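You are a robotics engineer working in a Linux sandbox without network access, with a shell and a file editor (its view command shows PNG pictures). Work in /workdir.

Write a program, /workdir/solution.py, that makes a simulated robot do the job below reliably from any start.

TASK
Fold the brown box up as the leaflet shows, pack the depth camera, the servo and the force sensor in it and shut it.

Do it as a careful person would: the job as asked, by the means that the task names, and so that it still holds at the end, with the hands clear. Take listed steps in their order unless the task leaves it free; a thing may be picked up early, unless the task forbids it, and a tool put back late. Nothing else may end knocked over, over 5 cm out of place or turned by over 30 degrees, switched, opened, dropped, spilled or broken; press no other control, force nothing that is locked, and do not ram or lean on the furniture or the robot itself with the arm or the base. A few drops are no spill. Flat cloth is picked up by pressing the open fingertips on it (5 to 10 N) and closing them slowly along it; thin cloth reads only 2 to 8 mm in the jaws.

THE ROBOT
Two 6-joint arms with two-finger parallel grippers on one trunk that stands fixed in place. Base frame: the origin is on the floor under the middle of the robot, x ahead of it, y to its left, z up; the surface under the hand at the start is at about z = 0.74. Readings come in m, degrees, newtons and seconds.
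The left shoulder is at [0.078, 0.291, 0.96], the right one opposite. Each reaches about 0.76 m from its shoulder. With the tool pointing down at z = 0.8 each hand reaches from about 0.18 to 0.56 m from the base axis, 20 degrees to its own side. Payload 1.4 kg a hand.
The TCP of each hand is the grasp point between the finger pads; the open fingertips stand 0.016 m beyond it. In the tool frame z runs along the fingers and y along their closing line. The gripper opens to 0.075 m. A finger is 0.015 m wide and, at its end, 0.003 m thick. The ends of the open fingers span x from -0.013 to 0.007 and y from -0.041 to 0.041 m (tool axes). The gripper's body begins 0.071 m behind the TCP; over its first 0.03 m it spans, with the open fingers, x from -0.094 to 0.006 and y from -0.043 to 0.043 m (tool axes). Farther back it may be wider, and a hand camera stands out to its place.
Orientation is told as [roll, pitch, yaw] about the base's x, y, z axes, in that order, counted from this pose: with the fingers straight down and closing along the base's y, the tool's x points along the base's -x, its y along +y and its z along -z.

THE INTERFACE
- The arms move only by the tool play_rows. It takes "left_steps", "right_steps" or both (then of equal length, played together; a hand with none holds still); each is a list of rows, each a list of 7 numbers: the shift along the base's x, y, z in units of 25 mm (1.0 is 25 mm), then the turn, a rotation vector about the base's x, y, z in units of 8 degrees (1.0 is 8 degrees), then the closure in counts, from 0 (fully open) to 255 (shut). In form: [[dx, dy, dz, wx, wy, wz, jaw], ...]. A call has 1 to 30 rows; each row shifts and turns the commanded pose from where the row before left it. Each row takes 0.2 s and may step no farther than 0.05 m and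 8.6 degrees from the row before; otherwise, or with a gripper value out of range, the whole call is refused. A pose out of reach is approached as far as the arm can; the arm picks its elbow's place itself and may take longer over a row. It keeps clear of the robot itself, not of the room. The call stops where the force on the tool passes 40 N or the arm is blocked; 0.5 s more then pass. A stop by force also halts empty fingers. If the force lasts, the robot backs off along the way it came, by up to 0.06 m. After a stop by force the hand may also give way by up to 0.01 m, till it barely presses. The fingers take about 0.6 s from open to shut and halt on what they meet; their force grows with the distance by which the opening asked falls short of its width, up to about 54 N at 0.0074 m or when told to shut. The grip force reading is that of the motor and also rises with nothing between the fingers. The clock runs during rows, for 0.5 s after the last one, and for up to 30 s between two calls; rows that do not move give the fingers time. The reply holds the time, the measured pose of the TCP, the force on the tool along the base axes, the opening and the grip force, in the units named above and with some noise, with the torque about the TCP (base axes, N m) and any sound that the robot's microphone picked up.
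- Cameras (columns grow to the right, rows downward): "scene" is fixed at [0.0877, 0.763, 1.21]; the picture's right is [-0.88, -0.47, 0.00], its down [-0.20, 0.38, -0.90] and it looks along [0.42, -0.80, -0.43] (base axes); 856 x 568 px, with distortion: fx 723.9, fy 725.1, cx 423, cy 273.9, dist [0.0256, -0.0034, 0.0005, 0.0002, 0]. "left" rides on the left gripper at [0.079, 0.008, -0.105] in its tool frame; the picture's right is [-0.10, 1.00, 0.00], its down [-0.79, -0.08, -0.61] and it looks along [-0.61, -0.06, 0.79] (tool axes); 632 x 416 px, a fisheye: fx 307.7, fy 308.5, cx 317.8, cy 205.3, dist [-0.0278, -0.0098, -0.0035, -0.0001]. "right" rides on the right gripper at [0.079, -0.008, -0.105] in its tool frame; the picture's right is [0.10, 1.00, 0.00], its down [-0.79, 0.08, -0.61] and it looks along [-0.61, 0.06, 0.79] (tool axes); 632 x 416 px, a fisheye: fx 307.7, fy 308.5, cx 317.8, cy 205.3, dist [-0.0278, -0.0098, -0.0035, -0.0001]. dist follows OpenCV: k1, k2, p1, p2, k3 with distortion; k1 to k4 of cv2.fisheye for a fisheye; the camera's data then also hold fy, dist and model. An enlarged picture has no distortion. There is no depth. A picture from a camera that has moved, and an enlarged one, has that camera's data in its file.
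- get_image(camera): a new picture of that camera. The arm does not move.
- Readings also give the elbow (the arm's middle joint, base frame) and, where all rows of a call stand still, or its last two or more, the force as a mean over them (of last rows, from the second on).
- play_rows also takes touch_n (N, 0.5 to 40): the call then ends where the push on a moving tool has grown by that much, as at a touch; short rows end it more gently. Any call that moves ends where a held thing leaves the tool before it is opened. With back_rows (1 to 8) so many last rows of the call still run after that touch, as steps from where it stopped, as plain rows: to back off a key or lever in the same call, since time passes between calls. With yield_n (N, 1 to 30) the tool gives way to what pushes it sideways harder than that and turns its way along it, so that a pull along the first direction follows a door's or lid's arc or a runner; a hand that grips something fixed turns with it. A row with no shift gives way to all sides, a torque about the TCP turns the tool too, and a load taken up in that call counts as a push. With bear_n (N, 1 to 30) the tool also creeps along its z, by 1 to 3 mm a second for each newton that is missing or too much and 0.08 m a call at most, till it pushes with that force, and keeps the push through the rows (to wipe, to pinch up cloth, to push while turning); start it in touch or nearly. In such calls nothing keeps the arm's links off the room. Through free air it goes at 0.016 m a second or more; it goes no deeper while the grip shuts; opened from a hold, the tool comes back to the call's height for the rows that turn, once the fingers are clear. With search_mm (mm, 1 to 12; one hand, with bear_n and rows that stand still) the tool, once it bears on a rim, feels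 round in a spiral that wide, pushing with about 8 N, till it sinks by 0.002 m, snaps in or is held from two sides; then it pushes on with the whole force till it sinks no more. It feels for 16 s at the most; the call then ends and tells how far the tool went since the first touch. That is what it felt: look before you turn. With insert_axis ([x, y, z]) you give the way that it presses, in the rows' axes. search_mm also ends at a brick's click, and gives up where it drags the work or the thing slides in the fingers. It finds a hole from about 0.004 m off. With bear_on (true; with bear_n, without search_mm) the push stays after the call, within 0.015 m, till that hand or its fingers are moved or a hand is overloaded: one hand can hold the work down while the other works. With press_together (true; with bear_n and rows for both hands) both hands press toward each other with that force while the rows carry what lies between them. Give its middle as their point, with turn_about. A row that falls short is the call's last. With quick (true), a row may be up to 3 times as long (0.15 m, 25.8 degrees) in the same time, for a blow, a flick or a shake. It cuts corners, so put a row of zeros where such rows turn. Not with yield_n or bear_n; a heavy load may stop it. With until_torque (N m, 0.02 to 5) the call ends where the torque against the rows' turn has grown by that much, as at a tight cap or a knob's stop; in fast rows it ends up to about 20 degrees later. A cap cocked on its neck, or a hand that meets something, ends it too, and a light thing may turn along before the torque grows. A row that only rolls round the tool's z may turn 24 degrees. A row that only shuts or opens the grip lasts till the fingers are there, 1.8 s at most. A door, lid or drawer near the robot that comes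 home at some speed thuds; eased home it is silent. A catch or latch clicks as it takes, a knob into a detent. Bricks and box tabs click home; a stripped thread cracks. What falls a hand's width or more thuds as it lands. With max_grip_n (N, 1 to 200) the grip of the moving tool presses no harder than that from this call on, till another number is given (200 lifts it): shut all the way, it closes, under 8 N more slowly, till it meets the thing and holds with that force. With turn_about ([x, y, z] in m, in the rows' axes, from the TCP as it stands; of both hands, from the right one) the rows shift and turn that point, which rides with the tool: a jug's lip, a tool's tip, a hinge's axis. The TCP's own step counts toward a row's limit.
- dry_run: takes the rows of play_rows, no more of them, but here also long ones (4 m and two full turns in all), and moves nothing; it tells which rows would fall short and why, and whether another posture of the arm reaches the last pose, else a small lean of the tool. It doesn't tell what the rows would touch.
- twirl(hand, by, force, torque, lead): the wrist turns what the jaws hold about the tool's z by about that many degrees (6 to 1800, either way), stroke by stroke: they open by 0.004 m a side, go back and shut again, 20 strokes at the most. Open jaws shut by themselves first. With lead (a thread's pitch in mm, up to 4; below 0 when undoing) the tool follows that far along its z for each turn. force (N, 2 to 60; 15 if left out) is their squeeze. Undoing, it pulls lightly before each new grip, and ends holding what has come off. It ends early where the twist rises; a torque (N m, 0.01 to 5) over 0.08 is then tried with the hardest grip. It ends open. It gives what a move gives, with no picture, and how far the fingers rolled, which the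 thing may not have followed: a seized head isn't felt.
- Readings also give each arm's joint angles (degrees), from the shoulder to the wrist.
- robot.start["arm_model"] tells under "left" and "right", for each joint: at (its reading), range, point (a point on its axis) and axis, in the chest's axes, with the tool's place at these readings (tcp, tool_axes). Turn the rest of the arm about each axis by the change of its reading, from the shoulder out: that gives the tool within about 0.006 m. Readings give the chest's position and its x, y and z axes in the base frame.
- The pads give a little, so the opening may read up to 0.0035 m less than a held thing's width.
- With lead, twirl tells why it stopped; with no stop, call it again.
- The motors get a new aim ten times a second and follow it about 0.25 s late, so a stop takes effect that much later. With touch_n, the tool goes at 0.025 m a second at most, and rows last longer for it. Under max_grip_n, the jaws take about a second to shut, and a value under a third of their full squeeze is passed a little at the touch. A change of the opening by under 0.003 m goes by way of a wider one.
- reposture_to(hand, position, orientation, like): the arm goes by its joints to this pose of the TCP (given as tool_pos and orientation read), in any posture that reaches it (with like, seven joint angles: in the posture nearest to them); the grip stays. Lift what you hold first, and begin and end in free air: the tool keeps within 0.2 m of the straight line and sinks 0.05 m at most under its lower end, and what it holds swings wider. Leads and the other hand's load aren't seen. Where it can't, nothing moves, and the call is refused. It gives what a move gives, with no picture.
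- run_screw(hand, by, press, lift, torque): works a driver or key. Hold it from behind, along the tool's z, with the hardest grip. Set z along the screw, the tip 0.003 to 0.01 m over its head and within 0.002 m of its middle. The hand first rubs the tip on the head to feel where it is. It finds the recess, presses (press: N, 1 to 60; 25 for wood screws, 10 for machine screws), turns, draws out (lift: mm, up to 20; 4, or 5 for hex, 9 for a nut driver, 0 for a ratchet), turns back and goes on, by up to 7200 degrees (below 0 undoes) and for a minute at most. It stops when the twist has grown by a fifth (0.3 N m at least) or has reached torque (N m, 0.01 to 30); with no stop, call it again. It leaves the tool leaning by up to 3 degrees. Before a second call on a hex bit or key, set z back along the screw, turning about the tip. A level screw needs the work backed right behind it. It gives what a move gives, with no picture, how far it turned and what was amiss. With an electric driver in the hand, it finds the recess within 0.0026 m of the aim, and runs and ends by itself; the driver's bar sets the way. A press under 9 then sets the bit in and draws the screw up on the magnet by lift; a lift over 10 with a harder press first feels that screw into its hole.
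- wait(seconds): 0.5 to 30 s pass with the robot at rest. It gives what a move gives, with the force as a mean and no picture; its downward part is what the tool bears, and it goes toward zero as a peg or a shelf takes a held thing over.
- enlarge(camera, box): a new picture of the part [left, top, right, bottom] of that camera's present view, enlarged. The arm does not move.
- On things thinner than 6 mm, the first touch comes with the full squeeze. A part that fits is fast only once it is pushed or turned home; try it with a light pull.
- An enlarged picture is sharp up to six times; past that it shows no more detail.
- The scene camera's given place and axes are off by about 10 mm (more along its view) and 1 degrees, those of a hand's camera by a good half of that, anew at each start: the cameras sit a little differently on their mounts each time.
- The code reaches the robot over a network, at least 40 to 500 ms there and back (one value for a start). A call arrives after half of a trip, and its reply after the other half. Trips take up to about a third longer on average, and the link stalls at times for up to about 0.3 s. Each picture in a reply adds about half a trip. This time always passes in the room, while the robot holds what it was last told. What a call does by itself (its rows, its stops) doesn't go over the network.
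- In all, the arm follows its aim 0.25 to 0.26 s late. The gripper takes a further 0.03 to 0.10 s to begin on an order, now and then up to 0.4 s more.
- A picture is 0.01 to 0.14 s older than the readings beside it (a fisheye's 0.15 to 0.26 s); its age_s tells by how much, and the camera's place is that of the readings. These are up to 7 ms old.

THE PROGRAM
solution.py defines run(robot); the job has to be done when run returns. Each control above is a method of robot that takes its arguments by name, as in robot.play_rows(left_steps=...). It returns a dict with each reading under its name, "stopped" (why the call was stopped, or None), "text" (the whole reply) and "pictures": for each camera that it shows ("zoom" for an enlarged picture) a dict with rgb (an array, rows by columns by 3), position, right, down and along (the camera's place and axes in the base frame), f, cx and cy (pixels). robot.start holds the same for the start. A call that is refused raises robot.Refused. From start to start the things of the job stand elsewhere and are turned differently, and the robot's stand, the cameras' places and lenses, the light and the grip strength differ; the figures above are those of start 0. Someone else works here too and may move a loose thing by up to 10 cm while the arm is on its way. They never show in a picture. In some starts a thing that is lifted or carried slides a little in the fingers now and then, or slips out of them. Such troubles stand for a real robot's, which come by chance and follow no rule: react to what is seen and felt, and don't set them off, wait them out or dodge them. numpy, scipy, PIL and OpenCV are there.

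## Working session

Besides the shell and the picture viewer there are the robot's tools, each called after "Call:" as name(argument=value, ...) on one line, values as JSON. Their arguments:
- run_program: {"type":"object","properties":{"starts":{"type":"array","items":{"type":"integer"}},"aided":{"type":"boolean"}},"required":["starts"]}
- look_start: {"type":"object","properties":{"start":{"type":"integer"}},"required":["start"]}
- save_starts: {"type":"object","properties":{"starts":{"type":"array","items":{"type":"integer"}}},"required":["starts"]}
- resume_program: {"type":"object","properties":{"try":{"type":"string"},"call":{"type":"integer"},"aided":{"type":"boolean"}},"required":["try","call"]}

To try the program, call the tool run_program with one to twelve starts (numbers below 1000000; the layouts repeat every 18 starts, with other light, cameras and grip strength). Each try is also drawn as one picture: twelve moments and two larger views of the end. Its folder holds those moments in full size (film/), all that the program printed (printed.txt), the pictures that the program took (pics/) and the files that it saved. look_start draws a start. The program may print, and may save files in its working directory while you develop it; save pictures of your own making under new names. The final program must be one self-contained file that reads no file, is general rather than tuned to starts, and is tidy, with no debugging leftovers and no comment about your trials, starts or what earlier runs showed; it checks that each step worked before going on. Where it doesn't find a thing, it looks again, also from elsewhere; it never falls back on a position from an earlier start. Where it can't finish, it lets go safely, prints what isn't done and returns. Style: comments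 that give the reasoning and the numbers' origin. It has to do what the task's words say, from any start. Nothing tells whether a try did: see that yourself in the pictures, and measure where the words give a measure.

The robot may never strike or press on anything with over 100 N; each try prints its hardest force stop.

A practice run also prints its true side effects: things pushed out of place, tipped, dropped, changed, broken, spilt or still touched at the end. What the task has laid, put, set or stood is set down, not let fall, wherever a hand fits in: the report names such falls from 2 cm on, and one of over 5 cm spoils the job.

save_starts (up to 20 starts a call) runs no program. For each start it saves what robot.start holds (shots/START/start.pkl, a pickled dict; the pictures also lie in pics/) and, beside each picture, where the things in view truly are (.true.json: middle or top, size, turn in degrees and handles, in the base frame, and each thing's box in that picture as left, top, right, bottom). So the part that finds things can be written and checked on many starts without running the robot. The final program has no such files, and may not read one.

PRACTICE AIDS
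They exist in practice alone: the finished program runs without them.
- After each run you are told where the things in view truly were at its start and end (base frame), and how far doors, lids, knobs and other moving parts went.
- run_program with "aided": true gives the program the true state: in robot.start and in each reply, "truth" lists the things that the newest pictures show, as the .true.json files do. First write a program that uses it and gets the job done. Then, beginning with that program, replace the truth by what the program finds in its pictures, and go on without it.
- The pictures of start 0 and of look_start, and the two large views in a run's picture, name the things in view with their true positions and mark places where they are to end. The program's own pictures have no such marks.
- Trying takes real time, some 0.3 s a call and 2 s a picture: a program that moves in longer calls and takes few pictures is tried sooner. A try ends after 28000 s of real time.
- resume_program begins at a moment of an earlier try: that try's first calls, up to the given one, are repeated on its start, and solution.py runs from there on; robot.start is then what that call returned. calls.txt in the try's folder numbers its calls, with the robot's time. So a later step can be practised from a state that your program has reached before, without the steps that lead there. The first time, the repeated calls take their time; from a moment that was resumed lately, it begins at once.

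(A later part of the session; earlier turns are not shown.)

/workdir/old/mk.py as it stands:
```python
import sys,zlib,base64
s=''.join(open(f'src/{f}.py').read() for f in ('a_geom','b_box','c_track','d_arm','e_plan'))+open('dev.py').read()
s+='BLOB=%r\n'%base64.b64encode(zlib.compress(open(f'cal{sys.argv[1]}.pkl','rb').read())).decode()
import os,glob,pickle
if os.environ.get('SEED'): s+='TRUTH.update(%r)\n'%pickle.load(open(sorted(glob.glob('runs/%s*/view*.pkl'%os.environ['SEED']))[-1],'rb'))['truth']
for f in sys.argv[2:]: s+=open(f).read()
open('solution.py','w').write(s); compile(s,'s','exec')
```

```bash
cd /workdir && cat src/g_work.py dev.py mk.py ed.py
```

```text
# ---------------------------------------------------------------- getting about
class Worker(Rig):
    """The robot, with what it knows of the table: it looks, and takes its hands to their work."""

    def __init__(self, robot, start):
        super().__init__(robot, start)
        self.casts = {}
        self.leaflet, self.edge = np.zeros((0, 3)), None
        self.things = {}               # name: x, y, yaw as last seen

    @property
    def box(self):
        return self.tracker.shape()

    def angle(self, name):
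        return self.box.angle[PANELS[name].index]

    def other(self, arm):
        return self.arms[1 - arm.eye]

    def other_balls(self, arm, extra=0.0):
        middles, radii = arm_balls(self.other(arm), self.other(arm).q)
        return middles, radii + extra

    def on_table(self, points):
        """How far (mm) points lie behind the table's edge."""
        return (points[..., :2] @ self.edge[0] - self.edge[1]) / MM

    # ---- looking

    def view(self, arm):
        self.rest()
        alone = arm.gap > OPEN - 3 and self.parked(self.other(arm))
        return View(arm.eye, self.picture(arm), arm.q, self.casts[arm.eye], alone * self.tracker.unhidden[arm.eye])

    def tour(self, poses, middle=(0, 0)):
        """Pictures from poses (x, y, z, yaw, lean) of the left hand and the mirrored ones of the right."""
        shots = []
        for x, y, z, yaw, lean in poses:
            aims = [Aim([middle[0] + x, middle[1] + y * arm.side, z],
                        turn(X, -lean * arm.side) @ turn(Z, yaw * arm.side) @ DOWN, OPEN) for arm in self.arms]
            self.play({arm: joint_line([arm.q, loose_joints(arm, aim)], OPEN) for arm, aim in zip(self.arms, aims)})
            self.wait(0.7)
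            shots += [(arm.eye, self.picture(arm), arm.q) for arm in self.arms]
        return shots

    def overview(self):
        """Views of the whole table from high above it."""
        shots = self.tour([(0.32, 0.24, 1.02, 0, 0), (0.34, 0.27, 1.0, 80, 0), (0.4, 0.24, 1.0, -45, 0),
                           (0.4, 0.18, 0.98, -90, 0)])
        for eye in (0, 1):
            self.casts.setdefault(eye, tint([shot[1] for shot in shots[eye::2]]))
        return [View(*shot, self.casts[shot[0]]) for shot in shots]

    def locate_box(self, views):
        tracker = self.tracker
        place = Map(tracker, views, cell=6 * MM).find_box(tracker.x[tracker.BOX])
        if place is None:
            raise Trouble('the box is not to be seen')
        tracker.x[tracker.PLACE] = place
        tracker.loosen()

    def survey(self):
        """Finds all that is on the table. The flat blank serves as a target to calibrate the arms on."""
        views = self.overview()
        self.locate_box(views)
        middle = np.clip(self.box.point('base', [0, 55, 0])[:2], [0.38, -0.1], [0.48, 0.1])
        low = [(-0.03, 0.15, 0.9, -90, 20), (-0.06, 0.13, 0.84, -10, 30), (-0.05, 0.19, 0.86, 70, 0), (-0.06, 0.2, 0.95, 0, 0)]
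        views += [View(*shot, self.casts[shot[0]]) for shot in self.tour(low, middle)]
        for eye in (0, 1):
            self.tracker.see_fingers(views[eye::2])
        if sum(self.tracker.follow(view) for view in views) < len(views) / 2:
            raise Trouble('the blank does not look as it should')
        table = Map(self.tracker, views)
        self.leaflet, self.edge = table.find_leaflet(), table.find_edge()
        self.note_things(table)

    def note_things(self, table):
        table.allowed = self.on_table(table.places) > 10
        places = {name: table.find_thing(name) for name in THINGS}
        self.things = {name: place for name, place in places.items() if place is not None}

    def look_round(self):
        """Finds the box and the things anew, after something was not as expected."""
        self.park(*self.arms)
        views = self.overview()
        self.locate_box(views)
        for name in list(PANELS)[1:]:
            # The narrow top is too small to be told from the inner wall that hangs on it.
            if (self.angle(name) > 5 or self.tracker.spread(name) > 3) and name not in ('top', *self.tracker.fixed):
                self.tracker.guess(name, self.angle(name), 25)
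        if not self.tracker.follow(*views[::-1]):
            raise Trouble('the box does not look as it should')
        self.note_things(Map(self.tracker, views))

    def look(self, arm, guesses=(), views=()):
        """Brings the box up to date from where a hand is, or from views that it has just taken.
        guesses: (crease, its likely angle, give or take)."""
        for guess in guesses:
            self.tracker.guess(*guess)
        self.tracker.loosen()
        if not self.tracker.follow(*views or [self.view(arm)]):
            raise Trouble('the box is not as it was expected')

    # ---- finding room

    def obstacles(self, touched=()):
        """Points on all that stands up from the table, but for what is to be touched."""
        box = box_points(self.box, touched)
        things = [thing_points(name, place) for name, place in self.things.items() if name not in touched]
        return np.vstack([box[box[:, 2] > TABLE + 8 * MM], self.leaflet, *things])

    def clearance(self, arm, q, gap, points, balls):
        """The least room (mm) that a posture leaves to points, to balls, to the table and to the trunk."""
        p, R = arm.pose(q)
        own = arm_balls(arm, q)
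        return min(hand_distance(p, R, gap, points).min(initial=99), apart((own[0][5:], own[1][5:]), (points, 0)) + 10,
                   (hand_corners(p, R, gap)[:, 2].min() - TABLE) / MM - CARD, apart(own, balls) - 3,
                   2 * (off_trunk(*arm.chain.forward(q)[:2]) - self.shy))

    @staticmethod
    def postures(arm, aims):
        """Joint angles for the aims, or None if a joint would come within 2 degrees of its limit."""
        postures = [home_joints(arm, aims[0])]
        for aim in aims:
            postures.append(arm.joints(aim, postures[-1]))
            if arm.chain.ease(postures[-1]) < 2 or arm.chain.margin(postures[-1] + arm.strain(postures[-1], aim)) < 1:
                return None
        return postures[1:]

    def choose(self, plan, options, touched=(), busy=NO_BALLS):
        """The best of options (cost, arm, settings) for plan(box, *settings), which gives aims.
        Joints near their limits and less than 10 mm of room add to the cost."""
        box, points, best = self.box, self.obstacles(touched), (40, None)
        for cost, arm, settings in sorted(options, key=lambda option: option[0]):
            if cost >= best[0]:
                break
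            aims = plan(box, *settings)
            aims = aims[:-1:len(aims) // 8 + 1] + aims[-1:]
            postures = self.postures(arm, aims)
            if postures:
                margin = min(map(arm.chain.ease, postures))
                room = min(self.clearance(arm, q, aim.gap, points, busy) for q, aim in zip(postures, aims))
                cost += 0.6 * max(0, 12 - margin) + 1.5 * max(0, 10 - room)
                if cost < best[0]:
                    best = cost, Action(arm, plan, settings, postures)
                    self.rated = cost, margin, room
        if best[1] is None:
            raise OutOfReach('no posture reaches the work')
        return best[1]

    def route(self, arm, aim):
        """The shortest of a few ways to an aim that keeps clear of everything."""
        here, goal = Aim(*arm.pose(), aim.gap), loose_joints(arm, aim)
        points, balls = self.obstacles(), self.other_balls(arm)
        stops = [[]]
        for height in (0.83, 0.88, 0.97):
            ups = [loose_joints(arm, end.moved(Z * max(0, height - end.p[2]) * part), q)
                   for end, q, part in ((here, arm.q, 0.5), (here, arm.q, 1), (aim, goal, 1), (aim, goal, 0.5))]
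            aside = loose_joints(arm, self.parking(arm))
            stops += [ups, ups[:2] + [np.r_[aside[:5], q[5]] for q in (arm.q, goal)] + ups[2:]]

        def room(q):
            return min(self.clearance(arm, q, aim.gap, points, balls), (arm.pose(q)[0][2] - TIP - TABLE) / MM)

        def cost(way):
            # Near the box the steps are short, so that no thin wall fits between two of them.
            postures = [arm.q]
            for q, _ in way:
                low = min(arm.pose(end)[0][2] for end in (postures[-1], q)) < points[:, 2].max(initial=TABLE) + 0.04
                postures += list(np.linspace(postures[-1], q, 5 if low else 2)[1:])
            return len(way) + 8 * max(0, enough - min(map(room, postures[1:])))

        enough, best = min(10, room(arm.q) - 1, room(goal) - 1), (np.inf, None)
        for way in sorted((joint_line([arm.q, *between, goal], aim.gap) for between in stops), key=len):
            if len(way) < best[0]:
                best = min(best, (cost(way), way), key=lambda rated: rated[0])
        return best[1]

    def travel(self, arm, aim):
        self.ease_off(arm)
        arm.lead = np.zeros(6)
        for _ in range(2):
            if not self.play({arm: self.route(arm, aim)}):
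                break
            # Rows are steps from the robot's command, which can't be read. In free air it is where the hand is.
            self.rest()
            if norm(arm.read_p - arm.told_p) < 0.014 and norm(rotvec(arm.read_R @ arm.told_R.T)) < 0.07:
                return
            arm.resync()
        raise Trouble(f'the {arm.name} arm was held up on its way')

    def ease_off(self, arm):
        """Takes a pressing hand off the box without dragging it."""
        if arm.pressing:
            arm.pressing, arm.spots = False, None
            here = Aim(*arm.pose(), arm.told_gap)
            self.play({arm: [(arm.q, here.gap), (loose_joints(arm, here.moved(Z * 0.03), arm.q), here.gap)]}, step=15)

    @staticmethod
    def parking(arm):
        return Aim([0.25, 0.42 * arm.side, 0.98], DOWN, OPEN)

    def parked(self, arm):
        return norm(arm.pose()[0] - self.parking(arm).p) < 0.04

    def park(self, *arms):
        for arm in arms:
            if not self.parked(arm):
                self.travel(arm, self.parking(arm).slack(arm.told_gap))

    def begin(self, action):
        """Takes the hand to the action's first aim, looks at the box from there, and gives the aims
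        for the box as seen: what is left of the arm's errors is the same in the look and in the work."""
        arm = action.arm
        for _ in range(2):
            first = action.aims(self.box)[0]
            self.travel(arm, first)
            self.look(arm)
            aims = action.aims(self.box)
            if norm(aims[0].p - first.p) < 0.015:
                self.settle(arm, aims[0])
                return aims
        raise Trouble('the box was moved')

    def alone(self, plan, options, touched=()):
        """Chooses and begins an action that needs only one hand."""
        action = self.choose(plan, options, touched)
        self.park(self.other(action.arm))
        return action, self.begin(action)

    def hold_down(self, action, spots, press):
        """The other hand pins the box to the table at one of spots, out of the action's way."""
        arm, busy = self.other(action.arm), action.balls()
        if arm.pressing and arm.spots == spots and apart(arm_balls(arm, arm.q), busy) > 15:
            return
        self.park(action.arm)

        def plan(box, spot, yaw, lean):
            at = box.point(spot[0], [*spot[1:], CARD])
            aim = tip_aim(at, leaning(arm, at, yaw, lean), 0, force=-press * Z)
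            return [aim.slack().moved(Z * 0.05), aim]

        options = [(0.1 * lean + 0.01 * abs(yaw) + rank, arm, (spot, yaw, lean))
                   for rank, spot in enumerate(spots) for yaw in (0, 45, -45, 90, -90) for lean in (0, 15, 25)]
        aim = self.begin(self.choose(plan, options, [spot[0] for spot in spots], (busy[0], busy[1] + 0.008)))[1]
        self.bear(arm, aim)
        arm.pressing, arm.spots = True, spots

# ======== development helpers (not part of the final program)
import pickle,zlib,base64,sys,time,traceback
LOG=open('log.txt','w'); TRUTH={}; DEV=dict(clock=0,n=0,job=None)
NAMES={'front wall':'front','wall top':'top','inner wall':'inner','back wall':'back','lid':'lid','lid flap':'flap'}
for _s,_n in ((1,'right'),(-1,'left')):
    for _a,_b in (('side','side'),('front ear','front ear'),('back ear','back ear'),('lid wing','wing')): NAMES[_n+' '+_a]=(_b,_s)
def _r(x):
    if isinstance(x,(float,np.floating)): return '%g'%round(float(x),1)
    if isinstance(x,(tuple,list,np.ndarray)): return '['+' '.join(_r(y) for y in x)+']'
    return getattr(x,'name',None) or ('f' if callable(x) else str(x))
def log(*a): print('%4d'%DEV['clock'],*[_r(x) for x in a],file=LOG,flush=True)
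def tag(n): return n[:2] if isinstance(n,str) else ''.join(w[0] for w in n[0].split())+'+-'[n[1]<0]
def wrap(cls,name):
    def deco(f):
        old=getattr(cls,name); setattr(cls,name,lambda self,*a,**k:f(old,self,*a,**k))
    return deco
def true_angles(): return ' '.join('%s=%.0f'%(tag(n),TRUTH[k]['now']) for k,n in NAMES.items() if k in TRUTH and abs(TRUTH[k]['now']-TRUTH[k].get('was',0))>1.5)
@wrap(Rig,'take')
def _(old,self,reply):
    for t in TRUTH.values(): t['old']=1; t['was']=t.get('now')
    for t in reply.get('truth',[]):
        k=t['name'].replace('brown box ',''); TRUTH[k]=dict(t,old=0,was=TRUTH.get(k,{}).get('now',0))
    if 'clock' not in reply: return reply
    DEV['clock']=reply['clock']; DEV['reply']=reply
    extra=[l[:200] for l in reply.get('text','').split('\n') if l and not l.startswith(('left_','right_','clock','chest','stops so far','stopped in','left joints allow','right joints allow','picture'))]
    if reply.get('stopped') or (extra and not reply.get('pictures')): log('TEXT',reply.get('stopped'),extra)
    return old(self,reply)
@wrap(Rig,'play')
def _(old,self,ways,*a,**k):
    r=old(self,ways,*a,**k); f=sys._getframe(2)
    while f.f_code.co_name in('move','jaws','<lambda>','_'): f=f.f_back
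    log('   .',f.f_code.co_name,*[x for m in ways for x in (m.name[0],self.box.local(m.tip()).round(),m.force.round(),'g',m.gap,round(m.grip))],true_angles()); return r
@wrap(Arm,'resync')
def _(old,self):
    if hasattr(self,'told_p'): log('  resync',self,sys._getframe(2).f_code.co_name,(self.read_p-self.told_p)*1e3,np.degrees(norm(rotvec(self.read_R@self.told_R.T))))
    old(self)
@wrap(Rig,'picture')
def _(old,self,arm):
    reply=self.take(self.robot.get_image(camera=arm.name)); P=reply['pictures'][arm.name]; DEV['n']+=1; P['n']=DEV['n']; return P
@wrap(View,'__init__')
def _(old,self,*a): old(self,*a); self.args=a
@wrap(Tracker,'follow')
def _(old,self,*views):
    view=views[-1]; x,cov=self.x.copy(),self.cov.copy(); ok=old(self,*views); y=self.x if ok else view.last[0]; n=view.args[1]['n']; S=Shape(y[self.BOX])
    pickle.dump(dict(args=view.args,more=[v.args for v in views[:-1]],x=x,cov=cov,truth=TRUTH),open('view%03d.pkl'%n,'wb')); s=''
    for k,nm in NAMES.items():
        a=S.angle[PANELS[nm].index]; t=TRUTH.get(k); c=self.crease(nm); off=t and not t['old'] and abs(t['now']-a)>3
        if off or np.sqrt(cov[c,c])>.06 or abs(y[c]-x[c])>.04: s+=' %s=%.0f'%(tag(nm),a)+('/%.0f%s'%(t['now'],'?'*t['old']+'!'*bool(off)) if t else '')
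    b=TRUTH.get('brown box'); e=np.r_[(y[self.PLACE][:2]-b['centre'][:2])*1e3,(np.degrees(y[self.PLACE][2])-b['yaw']+180)%360-180].round() if b else ''
    log('  look',n,'LR'[view.eye],','.join('%d/%d'%(v.last[2][v.last[3]].sum(),v.last[3].sum()) for v in views)+('' if ok else ' FAIL'),(y[self.PLACE]*[1e3,1e3,57.3]).round(),e,s); return ok
@wrap(Map,'find_thing')
def _(old,self,name):
    p=old(self,name); t=TRUTH.get(name)
    if len(self.views)==1: pickle.dump(dict(args=self.views[0].args,x=DEV['job'].tracker.x,cov=DEV['job'].tracker.cov,truth=TRUTH),open('view%03d.pkl'%self.views[0].args[1]['n'],'wb'))
    log('  thing',DEV['n'],name,'%.2f'%self.score,None if p is None else (p*[1e3,1e3,57.3]).round(),'' if p is None or not t else np.r_[(p[:2]-t['centre'][:2])*1e3,(np.degrees(p[2])-t['yaw']+90)%180-90].round()); return p
@wrap(Worker,'choose')
def _(old,self,plan,*a,**k):
    t=time.process_time(); r=old(self,plan,*a,**k); log('  use',plan.__qualname__.split('.')[1],r.arm,r.settings+((self.squeeze,) if 'bite' in plan.__qualname__ else ()),self.rated,'%.0fs'%(time.process_time()-t)); return r
for _n in 'survey drag set_aside pack bite push_ear square_side raise_front crease_top roll_over latch raise_back shut recover'.split():
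    @wrap(Job,_n)
    def _(old,self,*a,**k):
        log(old.__name__.upper(),*a); save(self)
        try: return old(self,*a,**k)
        except Exception as e: log('TROUBLE',old.__name__,repr(e),[f.name for f in traceback.extract_tb(e.__traceback__) if f.name not in('_','<lambda>')][1:]); raise
KEEP='casts leaflet edge things place folding clicks'.split()
def save(job):
    T=job.tracker; pickle.dump(dict(stage=DEV['stage'],start=DEV['start'],x=T.x,cov=T.cov,fixed=T.fixed,unhidden={e:np.packbits(m>0,axis=1) for e,m in T.unhidden.items()},job={k:getattr(job,k) for k in KEEP if hasattr(job,k)},truth=TRUTH,arms=[(a.told_gap,a.pressing,a.spots) for a in job.arms],clock=DEV['clock']),open('state_%d.pkl'%DEV['clock'],'wb'))
def experiment(job): pass
def run(robot):
    FIRST='lay_out'
    if STATE:
        D=pickle.loads(zlib.decompress(base64.b64decode(STATE[min(STATE,key=lambda c,t=robot.wait(seconds=.5)['clock']:abs(c+1-t))]))); FIRST=D['stage']; job=Job(robot,D['start']); T=job.tracker
        T.x,T.cov,T.unhidden=D['x'],D['cov'],{e:np.float32(m if m.shape[1]>200 else np.unpackbits(m,axis=1)) for e,m in D['unhidden'].items()}; job.__dict__.update(D['job']); T.fixed=D.get('fixed',LATCHED if job.clicks else {}); TRUTH.update(D['truth'])
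        job.wait(.5)
        for a,d in zip(job.arms,D['arms']): a.told_gap,a.pressing,a.spots=(*d,None)[:3]; a.resync()
        start=D['start']
    else:
        job=Job(robot,robot.start); start=dict(robot.start,pictures={k:{a:b for a,b in P.items() if a!='rgb'} for k,P in robot.start['pictures'].items()})
    DEV['job']=job; names='lay_out sides ears front_wall inner_wall wings back_wall contents lid end'.split()
    try:
        DEV.update(stage=FIRST,start=start)
        if experiment(job): return
        for n in names[names.index(FIRST):]:
            T=job.tracker; log('STAGE',n,float(DEV['clock']))
            DEV.update(stage=n,start=start); save(job)
            if n==LAST: break
            getattr(job,n)()
            if n=='lay_out': log('PLACE',job.place*[1e3,1e3,57.3],'edge',job.edge[0]*100,job.edge[1]*1e3)
        if LAST=='end': job.let_go(); job.park(*job.arms); log('DONE')
    except Exception as e: log('EXC',getattr(job,'undone',''),repr(e),['%s:%d'%(f.name,f.lineno) for f in traceback.extract_tb(e.__traceback__) if f.name not in('_','<lambda>')][-4:])
# mk.py final | mk.py [LAST] | mk.py LAST RUN_startN CLOCK [RUN_startN CLOCK ...]  (dev build; stops before stage LAST; resumes from the saved state that fits)
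import sys,zlib,base64,glob,pickle,os
s=''.join(open(f).read() for f in sorted(glob.glob('src/*.py'))); a=sys.argv[1:]
if a[:1]!=['final']:
    st={}
    for run,t in zip(a[1::2],a[2::2]):
        raw=open(f'runs/{run}/state_{t}.pkl','rb').read(); c=pickle.loads(raw)['clock']; st[c]=base64.b64encode(zlib.compress(raw)).decode()
        print(run,'resume call',[l.split()[0] for l in open(f'runs/{run}/calls.txt') if l[0].isdigit() and float(l.split()[1])<=c+.12][-1])
    s+=open('dev.py').read()+'STATE,LAST=%r,%r\n'%(st,a[0] if a else 'end')
    if os.environ.get('X'): s+=open(os.environ['X']).read()
open('solution.py','w').write(s); compile(s,'s','exec')
def _p(f):
    f=f if '.' in f else f+'.py'
    return '/workdir/'+(f if f.startswith(('dev','fake','off')) else 'src/'+f)
def rep(f,a,b,n=1):
    p=_p(f); s=open(p).read(); assert s.count(a)>=1,(f,a); assert n==0 or s.count(a)==n,(f,a,s.count(a)); open(p,'w').write(s.replace(a,b))
def between(f,a,b,new):
    p=_p(f); s=open(p).read(); i=s.index(a); j=s.index(b,i+1) if b else len(s); open(p,'w').write(s[:i]+new+s[j:])
```

```bash
cd /workdir && cat src/b_box.py src/c_track.py
```

```text
# ---------------------------------------------------------------- the blank
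# Measured in mm on pictures of the flat blank. u runs across the box, v from its front
# wall to its lid, and the origin is on the table under the middle of the base.
CARD = 3.0


def mirrored(half):
    return half + [(-u, v) for u, v in reversed(half)]


def blank_panels():
    """name: (parent, a point of the crease, the way out from the crease, outline)."""
    panels = {
        'base': (None, (0, 0), (0, 1), mirrored([(91.6, -69.1), (91.6, 69.1)])),
        'front': ('base', (0, -69.1), (0, -1), mirrored([(92.6, -114.1), (92.6, -69.1)])),
        'top': ('front', (0, -114.1), (0, -1), mirrored([(88.6, -120.8), (88.6, -114.1)])),
        'inner': ('top', (0, -120.8), (0, -1), mirrored(
            [(33, -163.6), (34.5, -166.7), (65.5, -166.7), (67, -163.6), (85.5, -163.6), (88.6, -120.8)])),
        'back': ('base', (0, 69.1), (0, 1), mirrored([(91.3, 69.1), (91.3, 114.1)])),
        'lid': ('back', (0, 114.1), (0, 1), mirrored([(87.0, 114.1), (87.0, 242.1)])),
        'flap': ('lid', (0, 242.1), (0, 1), mirrored([(82, 242.1), (70.5, 278.8)])),
    }
    paired = {
        'side': ('base', (91.6, 0), (1, 0), [(91.6, -66.5), (136.6, -66.5), (136.6, 66.5), (91.6, 66.5)]),
        'front ear': ('side', (114.5, -65.7), (0, -1),
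                      [(94.5, -124.3), (124.4, -124.3), (134.4, -104.4), (134.4, -65.7), (94.5, -65.7)]),
        'back ear': ('side', (114.5, 65.7), (0, 1),
                     [(94.5, 65.7), (134.4, 65.7), (134.4, 98.4), (124.4, 118.3), (94.5, 118.3)]),
        'wing': ('lid', (87.0, 190), (1, 0),
                 [(87.0, 121), (94, 122.5), (101.8, 127.3), (109.4, 135.6), (117, 147.7),
                  (123.8, 161.6), (123.8, 221.3), (87.0, 235.5)]),
    }
    for name, (parent, at, out, outline) in paired.items():
        for s in (1, -1):
            panels[name, s] = ((parent, s) if parent in paired else parent, (s * at[0], at[1]),
                               (s * out[0], out[1]), [(s * u, v) for u, v in outline[::s]])
    return panels


class Panel:
    """A stiff piece of the blank, in m and in the flat blank's axes."""

    def __init__(self, index, parent, at, out, outline):
        self.index, self.parent = index, parent
        self.at = np.array([*at, CARD / 2]) * MM
        self.out = np.array([*out, 0.0])
        self.axis = cross(self.out, Z)             # folding turns about this axis
        self.outline = np.array(outline) * MM       # anticlockwise
        self.length = ((self.outline - self.at[:2]) @ self.out[:2]).max() / MM
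        self.line = [index] + (parent.line if parent else [])


PANELS = {}
for _name, (_parent, *_rest) in blank_panels().items():
    PANELS[_name] = Panel(len(PANELS), PANELS.get(_parent), *_rest)
SLOT = [(32, -64.9), (32, -60), (68.5, -60), (68.5, -64.9)]


def blank_edges(step=4 * MM):
    """Points along all cuts and creases: place, way out of the panel, panel, and whether it is a cut."""
    rows = []
    loops = [(panel, panel.outline) for panel in PANELS.values()]
    loops += [(PANELS['base'], np.array([(s * u, v) for u, v in SLOT[::s]]) * MM) for s in (1, -1)]
    for panel, loop in loops:
        for a, b in zip(loop, np.roll(loop, -1, 0)):
            count, out = int(norm(b - a) / step), unit([b[1] - a[1], a[0] - b[0]])
            for k in range(count if count > 1 else 0):
                at = a + (b - a) * (k + 0.5) / count
                beside = [other for other in PANELS.values() if inside(other.outline, at + 0.3 * MM * out)]
                if not any(other.parent is panel for other in beside):
                    rows.append([*at, CARD / 2 * MM, *out, 0, panel.index, panel.parent not in beside])
    rows = np.array(rows)
    return rows[:, :3], rows[:, 3:6], rows[:, 6].astype(int), rows[:, 7] > 0


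def blank_rims(step=20 * MM):
    """The panels' outlines in pieces short enough to be drawn straight in a fisheye's picture."""
    rows = np.array([[*at, CARD / 2 * MM, panel.index] for panel in PANELS.values()
                     for a, b in zip(panel.outline, np.roll(panel.outline, -1, 0))
                     for at in np.linspace(a, b, int(norm(b - a) / step) + 1, endpoint=False)])
    return rows[:, :3], rows[:, 3].astype(int)


EDGE_AT, EDGE_OUT, EDGE_PANEL, EDGE_CUT = blank_edges()
EDGE_PARENT = np.array([(panel.parent or panel).index for panel in PANELS.values()])[EDGE_PANEL]
RIM_AT, RIM_PANEL = blank_rims()
HANGS_ON = np.array([[k in panel.line for k in range(1, len(PANELS))] for panel in PANELS.values()])


class Shape:
    """The box in one state: x, y, lift, two tilts, yaw, then each crease's angle (radians)."""

    def __init__(self, state):
        self.state = state
        self.angle = np.degrees(np.r_[0, state[6:]])
        R, t = [rot([state[3], state[4], 0]) @ rot(Z * state[5])], [state[:3] + Z * TABLE]
        for panel in list(PANELS.values())[1:]:
            k = panel.parent.index
            R.append(R[k] @ rot(panel.axis * state[5 + panel.index]))
            t.append(t[k] + (R[k] - R[-1]) @ panel.at)
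        self.R, self.t = np.array(R), np.array(t)

    def point(self, name, flat):
        """Where a panel's point, given in mm on the flat blank, now is."""
        k = PANELS[name].index
        return np.asarray(flat, float) * MM @ self.R[k].T + self.t[k]

    def local(self, point, name='base'):
        k = PANELS[name].index
        return (point - self.t[k]) @ self.R[k] / MM

    def twists(self):
        panels = list(PANELS.values())[1:]
        axes = np.array([self.R[p.index] @ p.axis for p in panels])
        points = np.array([self.R[p.index] @ p.at + self.t[p.index] for p in panels])
        return np.hstack([shifts(np.eye(3)), spins(np.eye(3), self.t[0]), spins(axes, points)])

    def hides(self, eye, points, own):
        """Which points (on the panels own) lie behind another panel."""
        hidden = np.zeros(len(points), bool)
        for panel in PANELS.values():
            k = panel.index
            e, p = (eye - self.t[k]) @ self.R[k], (points - self.t[k]) @ self.R[k]
            for level in (0.2 * MM, (CARD - 0.2) * MM):
                part = (level - e[2]) / (p[:, 2] - e[2] + 1e-12)
                test = np.flatnonzero((part > 0) & (part < 1) & (own != k) & ~hidden)
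                hidden[test] = inside(panel.outline, e[:2] + part[test, None] * (p[test] - e)[:, :2])
        return hidden

    def edges(self, eye):
        """The edge points as an eye sees them: the rim of the face that it sees, the far rim
        of the cut (the same where the cut is turned away), the way out, the way along, and
        whether it is an edge at all: a crease is round and shows only as a skyline."""
        R = self.R[EDGE_PANEL]
        mid = np.einsum('nij,nj->ni', R, EDGE_AT) + self.t[EDGE_PANEL]
        out, up = np.einsum('nij,nj->ni', R, EDGE_OUT), R[:, :, 2]
        along = cross(up, out)
        across = unit(cross(along, eye - mid))
        across *= np.sign(dot(across, out))[:, None]
        skyline = dot(across, np.einsum('nij,nj->ni', self.R[EDGE_PARENT], EDGE_OUT)) < 0
        face = np.where(EDGE_CUT[:, None], np.sign(dot(eye - mid, up))[:, None] * up, across) * CARD / 2 * MM
        shows = EDGE_CUT & (dot(eye - mid, out) > 0)
        return mid + face, np.where(shows[:, None], mid - face, mid + face), out, along, EDGE_CUT | skyline


# ---------------------------------------------------------------- seeing
APEXES = np.array([[4.7, -39.8, 16], [4.7, 39.8, 16]]) * MM    # the open fingers' corners, tool axes


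def tint(pictures):
    """A camera's colour cast. The white table is the bluest large thing that it sees."""
    rgb = np.float32([picture['rgb'][::4, ::4] for picture in pictures]).reshape(-1, 3)
    rgb = rgb[rgb.max(1) < 245]
    white = np.median(rgb[rgb[:, 2] >= np.percentile(rgb[:, 2], 85)], 0)
    return white / white.mean()


def brownness(rgb):
    """Card gives about 0.2 in any light, the table and the fingers about 0."""
    return (rgb[..., 0] - rgb[..., 2]) / (rgb.sum(-1) + 20)


def square(size):
    return np.ones((size, size), np.uint8)


class View:
    """A picture of a hand's camera, with the arm's joints at that time. clear: where no hand can be."""

    def __init__(self, eye, picture, q, cast, clear=0):
        self.eye, self.q, self.lens = eye, q, Lens(picture)
        self.rgb = rgb = cv2.GaussianBlur(np.float32(picture['rgb']), (0, 0), 0.6) / np.float32(cast)
        soft = cv2.GaussianBlur(rgb, (0, 0), 1.0)
        card = (brownness(soft) > 0.1) & (soft[..., 1] > 0.55 * soft[..., 0]) & (soft[..., 0] > 20)
        level = max(np.percentile(np.r_[0, soft[..., 0][card]], 70), 0.6 * np.percentile(soft, 95))
        # Hands hide what lies behind them, so nothing is concluded where the picture is dark grey.
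        dark = np.uint8(~card & (soft.max(2) < 0.56 * level))
        dark = cv2.dilate(cv2.morphologyEx(dark, cv2.MORPH_OPEN, square(5)), square(7), borderValue=1)
        self.free = np.float32(1 - dark * (1 - clear))
        self.card = (2 * np.float32(card) - 1) * self.free      # 1 card, -1 something else, 0 hidden


def edge_scores(view, at, normal, band, offsets, cut):
    """How well each edge's picture, shifted along its normal by each offset, is explained
    by: card, then a dark cut of band pixels, then anything else."""
    if len(at) == 0:
        return np.zeros((0, len(offsets)))
    blur = max(1.0, 0.8 * (offsets[1] - offsets[0]))
    s = -3 * blur + np.linspace(0, 1, 12) * (band[:, None] + 6 * blur)
    card = 0.5 - 0.5 * np.tanh(0.85 * s / blur)
    beyond = 0.5 + 0.5 * np.tanh(0.85 * (s - band[:, None]) / blur)
    model = card + np.where(cut, 0.4, 1.0)[:, None] * (1 - card - beyond)
    basis = np.linalg.qr(np.stack([model, beyond], -1))[0]
    along = s[:, None, :, None] + offsets[None, :, None, None]
    pixels = at[:, None, None] + normal[:, None, None] * along
    seen = sample(view.rgb, pixels).astype(float)
    mean = seen.mean(2)
    gain = ((basis.transpose(0, 2, 1)[:, None] @ seen) ** 2).sum((2, 3)) / 12 - (mean ** 2).sum(-1)
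    is_card = np.clip((brownness(seen[:, :, :2].mean(2)) - 0.06) / 0.05, 0, 1)
    return np.sqrt(np.maximum(gain, 0)) / (norm(mean) + 30) * is_card * sample(view.free, pixels[:, :, 8])


def finger_apex(bright, near):
    """The pixel of a fingertip, in the brightest of many pictures: only the hand stays dark."""
    left, top, zoom = int(near[0]) - 45, int(near[1]) - 40, 4
    patch = cv2.resize(bright[top:top + 100, left:left + 90], None, fx=zoom, fy=zoom)
    level = (np.percentile(patch[-20 * zoom:], 10) + np.median(patch[:50 * zoom])) / 2
    labels = cv2.connectedComponents(np.uint8(patch < level))[1]
    rows, cols = np.nonzero(labels == np.bincount(labels[-1], minlength=2)[1:].argmax() + 1)
    tip = np.array([cols[rows < rows.min() + 3 * zoom].mean(), rows.min()])
    return (tip + 0.5) / zoom - 0.5 + [left, top]


class Tracker:
    """One iterated Kalman filter for both arms' errors and the box's state."""

    ARM = len(Chain.SPREAD)
    BOX = slice(2 * ARM, 2 * ARM + 5 + len(PANELS))
    PLACE = BOX.start + np.array([0, 1, 5])
    JITTER = np.r_[[0.5 * MM] * 3, [0.002] * 3]     # what the error model leaves unexplained

    def __init__(self, chains, mounts):
        self.chains, self.mounts, self.unhidden, self.fixed = chains, mounts, {}, {}
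        self.x = np.r_[Chain.USUAL, Chain.USUAL, np.zeros(11 + len(PANELS))]
        self.cov = np.diag(np.r_[Chain.SPREAD, Chain.SPREAD, [1e-4] * (5 + len(PANELS)), self.JITTER] ** 2)

    def arm_slice(self, eye):
        return slice(eye * self.ARM, (eye + 1) * self.ARM)

    def errors(self, eye):
        return self.x[self.arm_slice(eye)]

    def shape(self):
        return Shape(self.x[self.BOX].copy())

    def reset(self, index, value, spread):
        self.x[index] = value
        self.cov[index, :] = self.cov[:, index] = 0
        self.cov[index, index] = np.square(spread)

    def crease(self, name):
        return self.BOX.start + 5 + PANELS[name].index

    def spread(self, name):
        """How unsure a crease's angle is, in degrees."""
        return np.degrees(np.sqrt(self.cov[self.crease(name), self.crease(name)]))

    def guess(self, name, angle, spread):
        self.reset(self.crease(name), np.radians(angle), np.radians(spread))

    def loosen(self):
        """Since the last look the box may have been moved, and its bent creases may have crept."""
        self.reset(self.PLACE, self.x[self.PLACE], [0.02, 0.02, 0.1])
        creases = np.arange(self.BOX.start + 6, self.BOX.stop)
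        self.cov[creases, creases] += (0.02 * (np.abs(self.x[creases]) > 0.02)) ** 2
        self.fix(self.fixed)

    def fix(self, angles):
        """From now on these creases can't move."""
        self.fixed = angles
        for name, angle in angles.items():
            self.guess(name, angle, 0.5)

    def camera(self, view, x=None):
        """The camera's true place and axes, and its twist for each entry of the state."""
        x = self.x if x is None else x
        err, chain = x[self.arm_slice(view.eye)], self.chains[view.eye]
        p, R, axes, points = chain.true(view.q, err)
        at, facing = self.mounts[view.eye]
        R = rot(x[-3:]) @ R
        place = p + x[-6:-3] + R @ (at + err[17:20])
        twists = np.zeros((6, len(x)))
        twists[:, self.arm_slice(view.eye)] = np.hstack([
            spins(axes, points), shifts(np.eye(3)), spins(np.eye(3), points[0]),
            (spins(axes, points) * chain.levers(p, R, axes, points))[:, 1:], shifts(R.T), spins(R.T, place)])
        twists[:, -6:] = np.hstack([shifts(np.eye(3)), spins(np.eye(3), p)])
        return place, R @ rot(err[20:23]) @ facing, twists

    def correct(self, H, miss, noise):
        """A plain Kalman step for measurements that differ by miss from what was expected."""
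        gain = self.cov @ H.T @ np.linalg.inv(H @ self.cov @ H.T + np.eye(len(miss)) * noise ** 2)
        self.x += gain @ miss
        self.cov -= gain @ H @ self.cov
        self.cov = (self.cov + self.cov.T) / 2

    def see_fingers(self, views):
        """Ties a camera to its hand by where its views show the open fingertips."""
        eye, lens, bright = views[0].eye, views[0].lens, np.max([view.rgb.max(2) for view in views], 0)
        self.unhidden[eye] = np.float32(cv2.erode(np.uint8(bright > 0.55 * np.percentile(bright, 75)), square(9)))
        at, facing = self.mounts[eye]
        mount = np.arange(17, 23) + eye * self.ARM

        def apexes(err):
            return lens.pixels((APEXES - at - err[:3]) @ rot(err[3:]) @ facing).ravel()

        now = apexes(self.x[mount])
        H = np.zeros((4, len(self.x)))
        H[:, mount] = np.array([apexes(self.x[mount] + 1e-5 * way) - now for way in np.eye(6)]).T / 1e-5
        self.correct(H, np.r_[finger_apex(bright, now[:2]), finger_apex(bright, now[2:])] - now, 0.7)

    @staticmethod
    def silhouette(view, state):
        place, axes = view.camera
        shape, drawn = Shape(state), np.zeros(view.card.shape, np.uint8)
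        points = np.einsum('nij,nj->ni', shape.R[RIM_PANEL], RIM_AT) + shape.t[RIM_PANEL]
        pixels = np.int32(view.lens.pixels((points - place) @ axes) * 4)
        for loop in np.split(pixels, np.flatnonzero(np.diff(RIM_PANEL)) + 1):
            cv2.fillPoly(drawn, [loop], 1, shift=2)
        return drawn

    def overlap(self, view, state):
        """How well the box's silhouette in a state covers the card in the view, in pixels."""
        drawn = self.silhouette(view, state)
        return cv2.mean(view.card, drawn)[0] * cv2.countNonZero(drawn)

    def slide(self, view, x, first):
        """Moves the box over the table, in steps from first down, till its silhouette fits."""
        x = x.copy()
        view.camera = self.camera(view, x)[:2]
        state, best = x[self.BOX], self.overlap(view, x[self.BOX])
        way = Shape(state).R[0][:2, 0]
        # Shifts, and turns about the front wall, the base and the lid.
        moves = np.array([[1, 0, 0], [0, 1, 0], [0.7, 0.7, 0], [0.7, -0.7, 0]] + [[*way * k, 6] for k in (-0.7, 0, 1)])
        while first > 1.5 * MM:
            tries = np.tile(state, (2 * len(moves), 1))
            tries[:, [0, 1, 5]] += np.vstack([moves, -moves]) * first
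            scores = [self.overlap(view, tried) for tried in tries]
            if max(scores) > best + 30:
                state[:], best = tries[np.argmax(scores)], max(scores)
            else:
                first /= 2
        return x

    def expect(self, view, x, panels=None):
        """The edges that the view should show in state x, and how they move with the state."""
        place, axes, twists = self.camera(view, x)
        shape = Shape(x[self.BOX])
        rim, far, out, along, use = shape.edges(place)

        def pixels(points):
            return view.lens.pixels((points - place) @ axes)

        use &= sample(view.free, pixels(rim)) > 0.99
        keep = np.flatnonzero(use if panels is None else use & panels[EDGE_PANEL])
        nearer = rim[keep] + np.where(EDGE_CUT[keep, None], -out[keep], 4 * unit(place - rim[keep])) * MM
        keep = keep[~shape.hides(place, nearer, EDGE_PANEL[keep])]
        rim, far, out, along = rim[keep], far[keep], out[keep], along[keep]
        at = pixels(rim)
        slope = np.stack([pixels(rim + 1e-5 * way) - at for way in np.eye(3)], -1) / 1e-5
        normal = unit(np.einsum('nij,nj->ni', slope, along))[:, ::-1] * [1, -1]
        pull = np.einsum('ni,nij->nj', normal, slope)
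        sign = np.sign((pull * out).sum(1))[:, None]
        normal, pull = normal * sign, pull * sign
        band = np.abs(dot(pull, far - rim))
        # A panel seen edge-on shows only its cut: then whichever side has card counts as its face.
        beyond = at + normal * band[:, None]
        swap = ((dot(out, unit(cross(cross(along, place - rim), along))) > 0.98)
                & (sample(view.card, beyond + 3 * normal) > sample(view.card, at - 3 * normal)))[:, None]
        at, normal, pull = np.where(swap, beyond, at), np.where(swap, -normal, normal), np.where(swap, -pull, pull)
        wrench = np.hstack([pull, cross(rim, pull)])
        H = -wrench @ twists
        H[:, self.BOX] = wrench @ shape.twists() * np.c_[np.ones((len(keep), 6)), HANGS_ON[EDGE_PANEL[keep]]]
        return keep, at, normal, band, H

    def scan(self, view, x, name, angles, panels):
        """How well a view bears out each of a crease's angles, going by the edges of some panels."""
        x, k, scores = x.copy(), self.crease(name), []
        view.camera = self.camera(view, x)[:2]
        for x[k] in angles:
            keep, at, normal, band, _ = self.expect(view, x, panels)
            edges = edge_scores(view, at, normal, band, np.arange(-1.5, 1.6, 1), EDGE_CUT[keep]).max(1)
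            crowd = np.exp(-(norm(at[:, None] - at) / 6) ** 2).sum(1)
            scores.append(((np.clip(edges / 0.12, 0, 1.5) - 0.35) / crowd).sum() + self.overlap(view, x[self.BOX]) / 60)
        return np.array(scores)

    def fit(self, view, x, reach, panels=None):
        """Fits the state to the view's edges, sought within each reach (pixels) in turn.
        Gives the state, its covariance, the edges in view and which of them were found."""
        x, prior = x.copy(), np.linalg.inv(self.cov)
        for radius in reach:
            keep, at, normal, band, H = self.expect(view, x, panels)
            step = max(0.5, radius / 12)
            offsets = np.arange(-radius, radius + 0.01, step)
            score = edge_scores(view, at, normal, band, offsets, EDGE_CUT[keep])
            # Beyond an edge of the silhouette there should be no more card.
            view.camera, beyond = self.camera(view, x)[:2], at + normal * (band[:, None] + 4)
            outer = sample(self.silhouette(view, x[self.BOX]), beyond) == 0
            farther = beyond[:, None, None] + normal[:, None, None] * (offsets[:, None] + [1, 5, 9])[..., None]
            score *= 1 - 0.7 * outer[:, None] * (sample(view.card, farther).max(2) > 0)
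            best = np.clip((score * (1 - 0.4 * (offsets / radius) ** 2)).argmax(1), 1, len(offsets) - 2)
            low, top, high = (score[np.arange(len(keep)), best + k] for k in (-1, 0, 1))
            miss = offsets[best] + step * np.clip(0.5 * (high - low) / np.maximum(2 * top - low - high, 1e-6), -1, 1)
            trust = np.clip((top - 0.02) / 0.06, 0, 1)
            # Neighbouring points err alike, so each counts for less than its own noise would allow.
            noise, change = max(2.0, radius / 2), np.zeros(len(x))
            for scale in (4, 2, 1, 1, 1):
                left = miss - H @ change
                weight = trust / (1 + (left / (scale * max(0.8, radius / 6))) ** 2) ** 2 / noise ** 2
                info = prior + (H.T * weight) @ H
                change = np.linalg.solve(info, (H.T * weight) @ miss + prior @ (self.x - x))
            x += change
        return x, np.linalg.inv(info), keep, (np.abs(left) < 1.5) & (trust > 0.3), outer

    def follow(self, *views):
        """Updates the state from views of the box at rest. False, with nothing changed, if none bears it out."""
        def hanging(names):
            return HANGS_ON[:, [PANELS[name].index - 1 for name in names]].any(1)

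        doubt = [name for name in list(PANELS)[1:] if self.spread(name) > 5]
        before, fits = (self.x.copy(), self.cov.copy()), [self.x] * len(views)
        for first in (16 * MM, 64 * MM):
            self.reset(np.arange(-6, 0), 0, self.JITTER)
            fits = [self.fit(view, self.slide(view, x, first), (14, 8, 5), ~hanging(doubt))[0] for view, x in zip(views, fits)]
            for done, name in enumerate(doubt, 1):
                k, spread = self.crease(name), np.radians(self.spread(name))
                angles = self.x[k] + np.arange(-3 * spread, 3 * spread, np.radians(2))
                angles, panels = angles[(angles > -0.4) & (angles < 2.2)], hanging([name]) & ~hanging(doubt[done:])
                scores = sum(self.scan(view, x, name, angles, panels) for view, x in zip(views, fits))
                for x in fits:
                    x[k] = angles[np.argmax(scores - ((angles - self.x[k]) / spread) ** 2)]
                self.reset(k, x[k], np.radians(2.5))
            borne = False
            for view, x in zip(views, fits):
                self.reset(np.arange(-6, 0), 0, self.JITTER)
                x, cov, keep, found, outer = self.fit(view, x, (8, 5, 3, 3))
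                view.last = x, keep, found, outer
                if found[outer].sum() > max(40, 0.7 * outer.sum()):
                    self.x, self.cov, borne = x, cov, True
            if borne:
                return True
            self.x, self.cov = before[0].copy(), before[1].copy()
        return False
```

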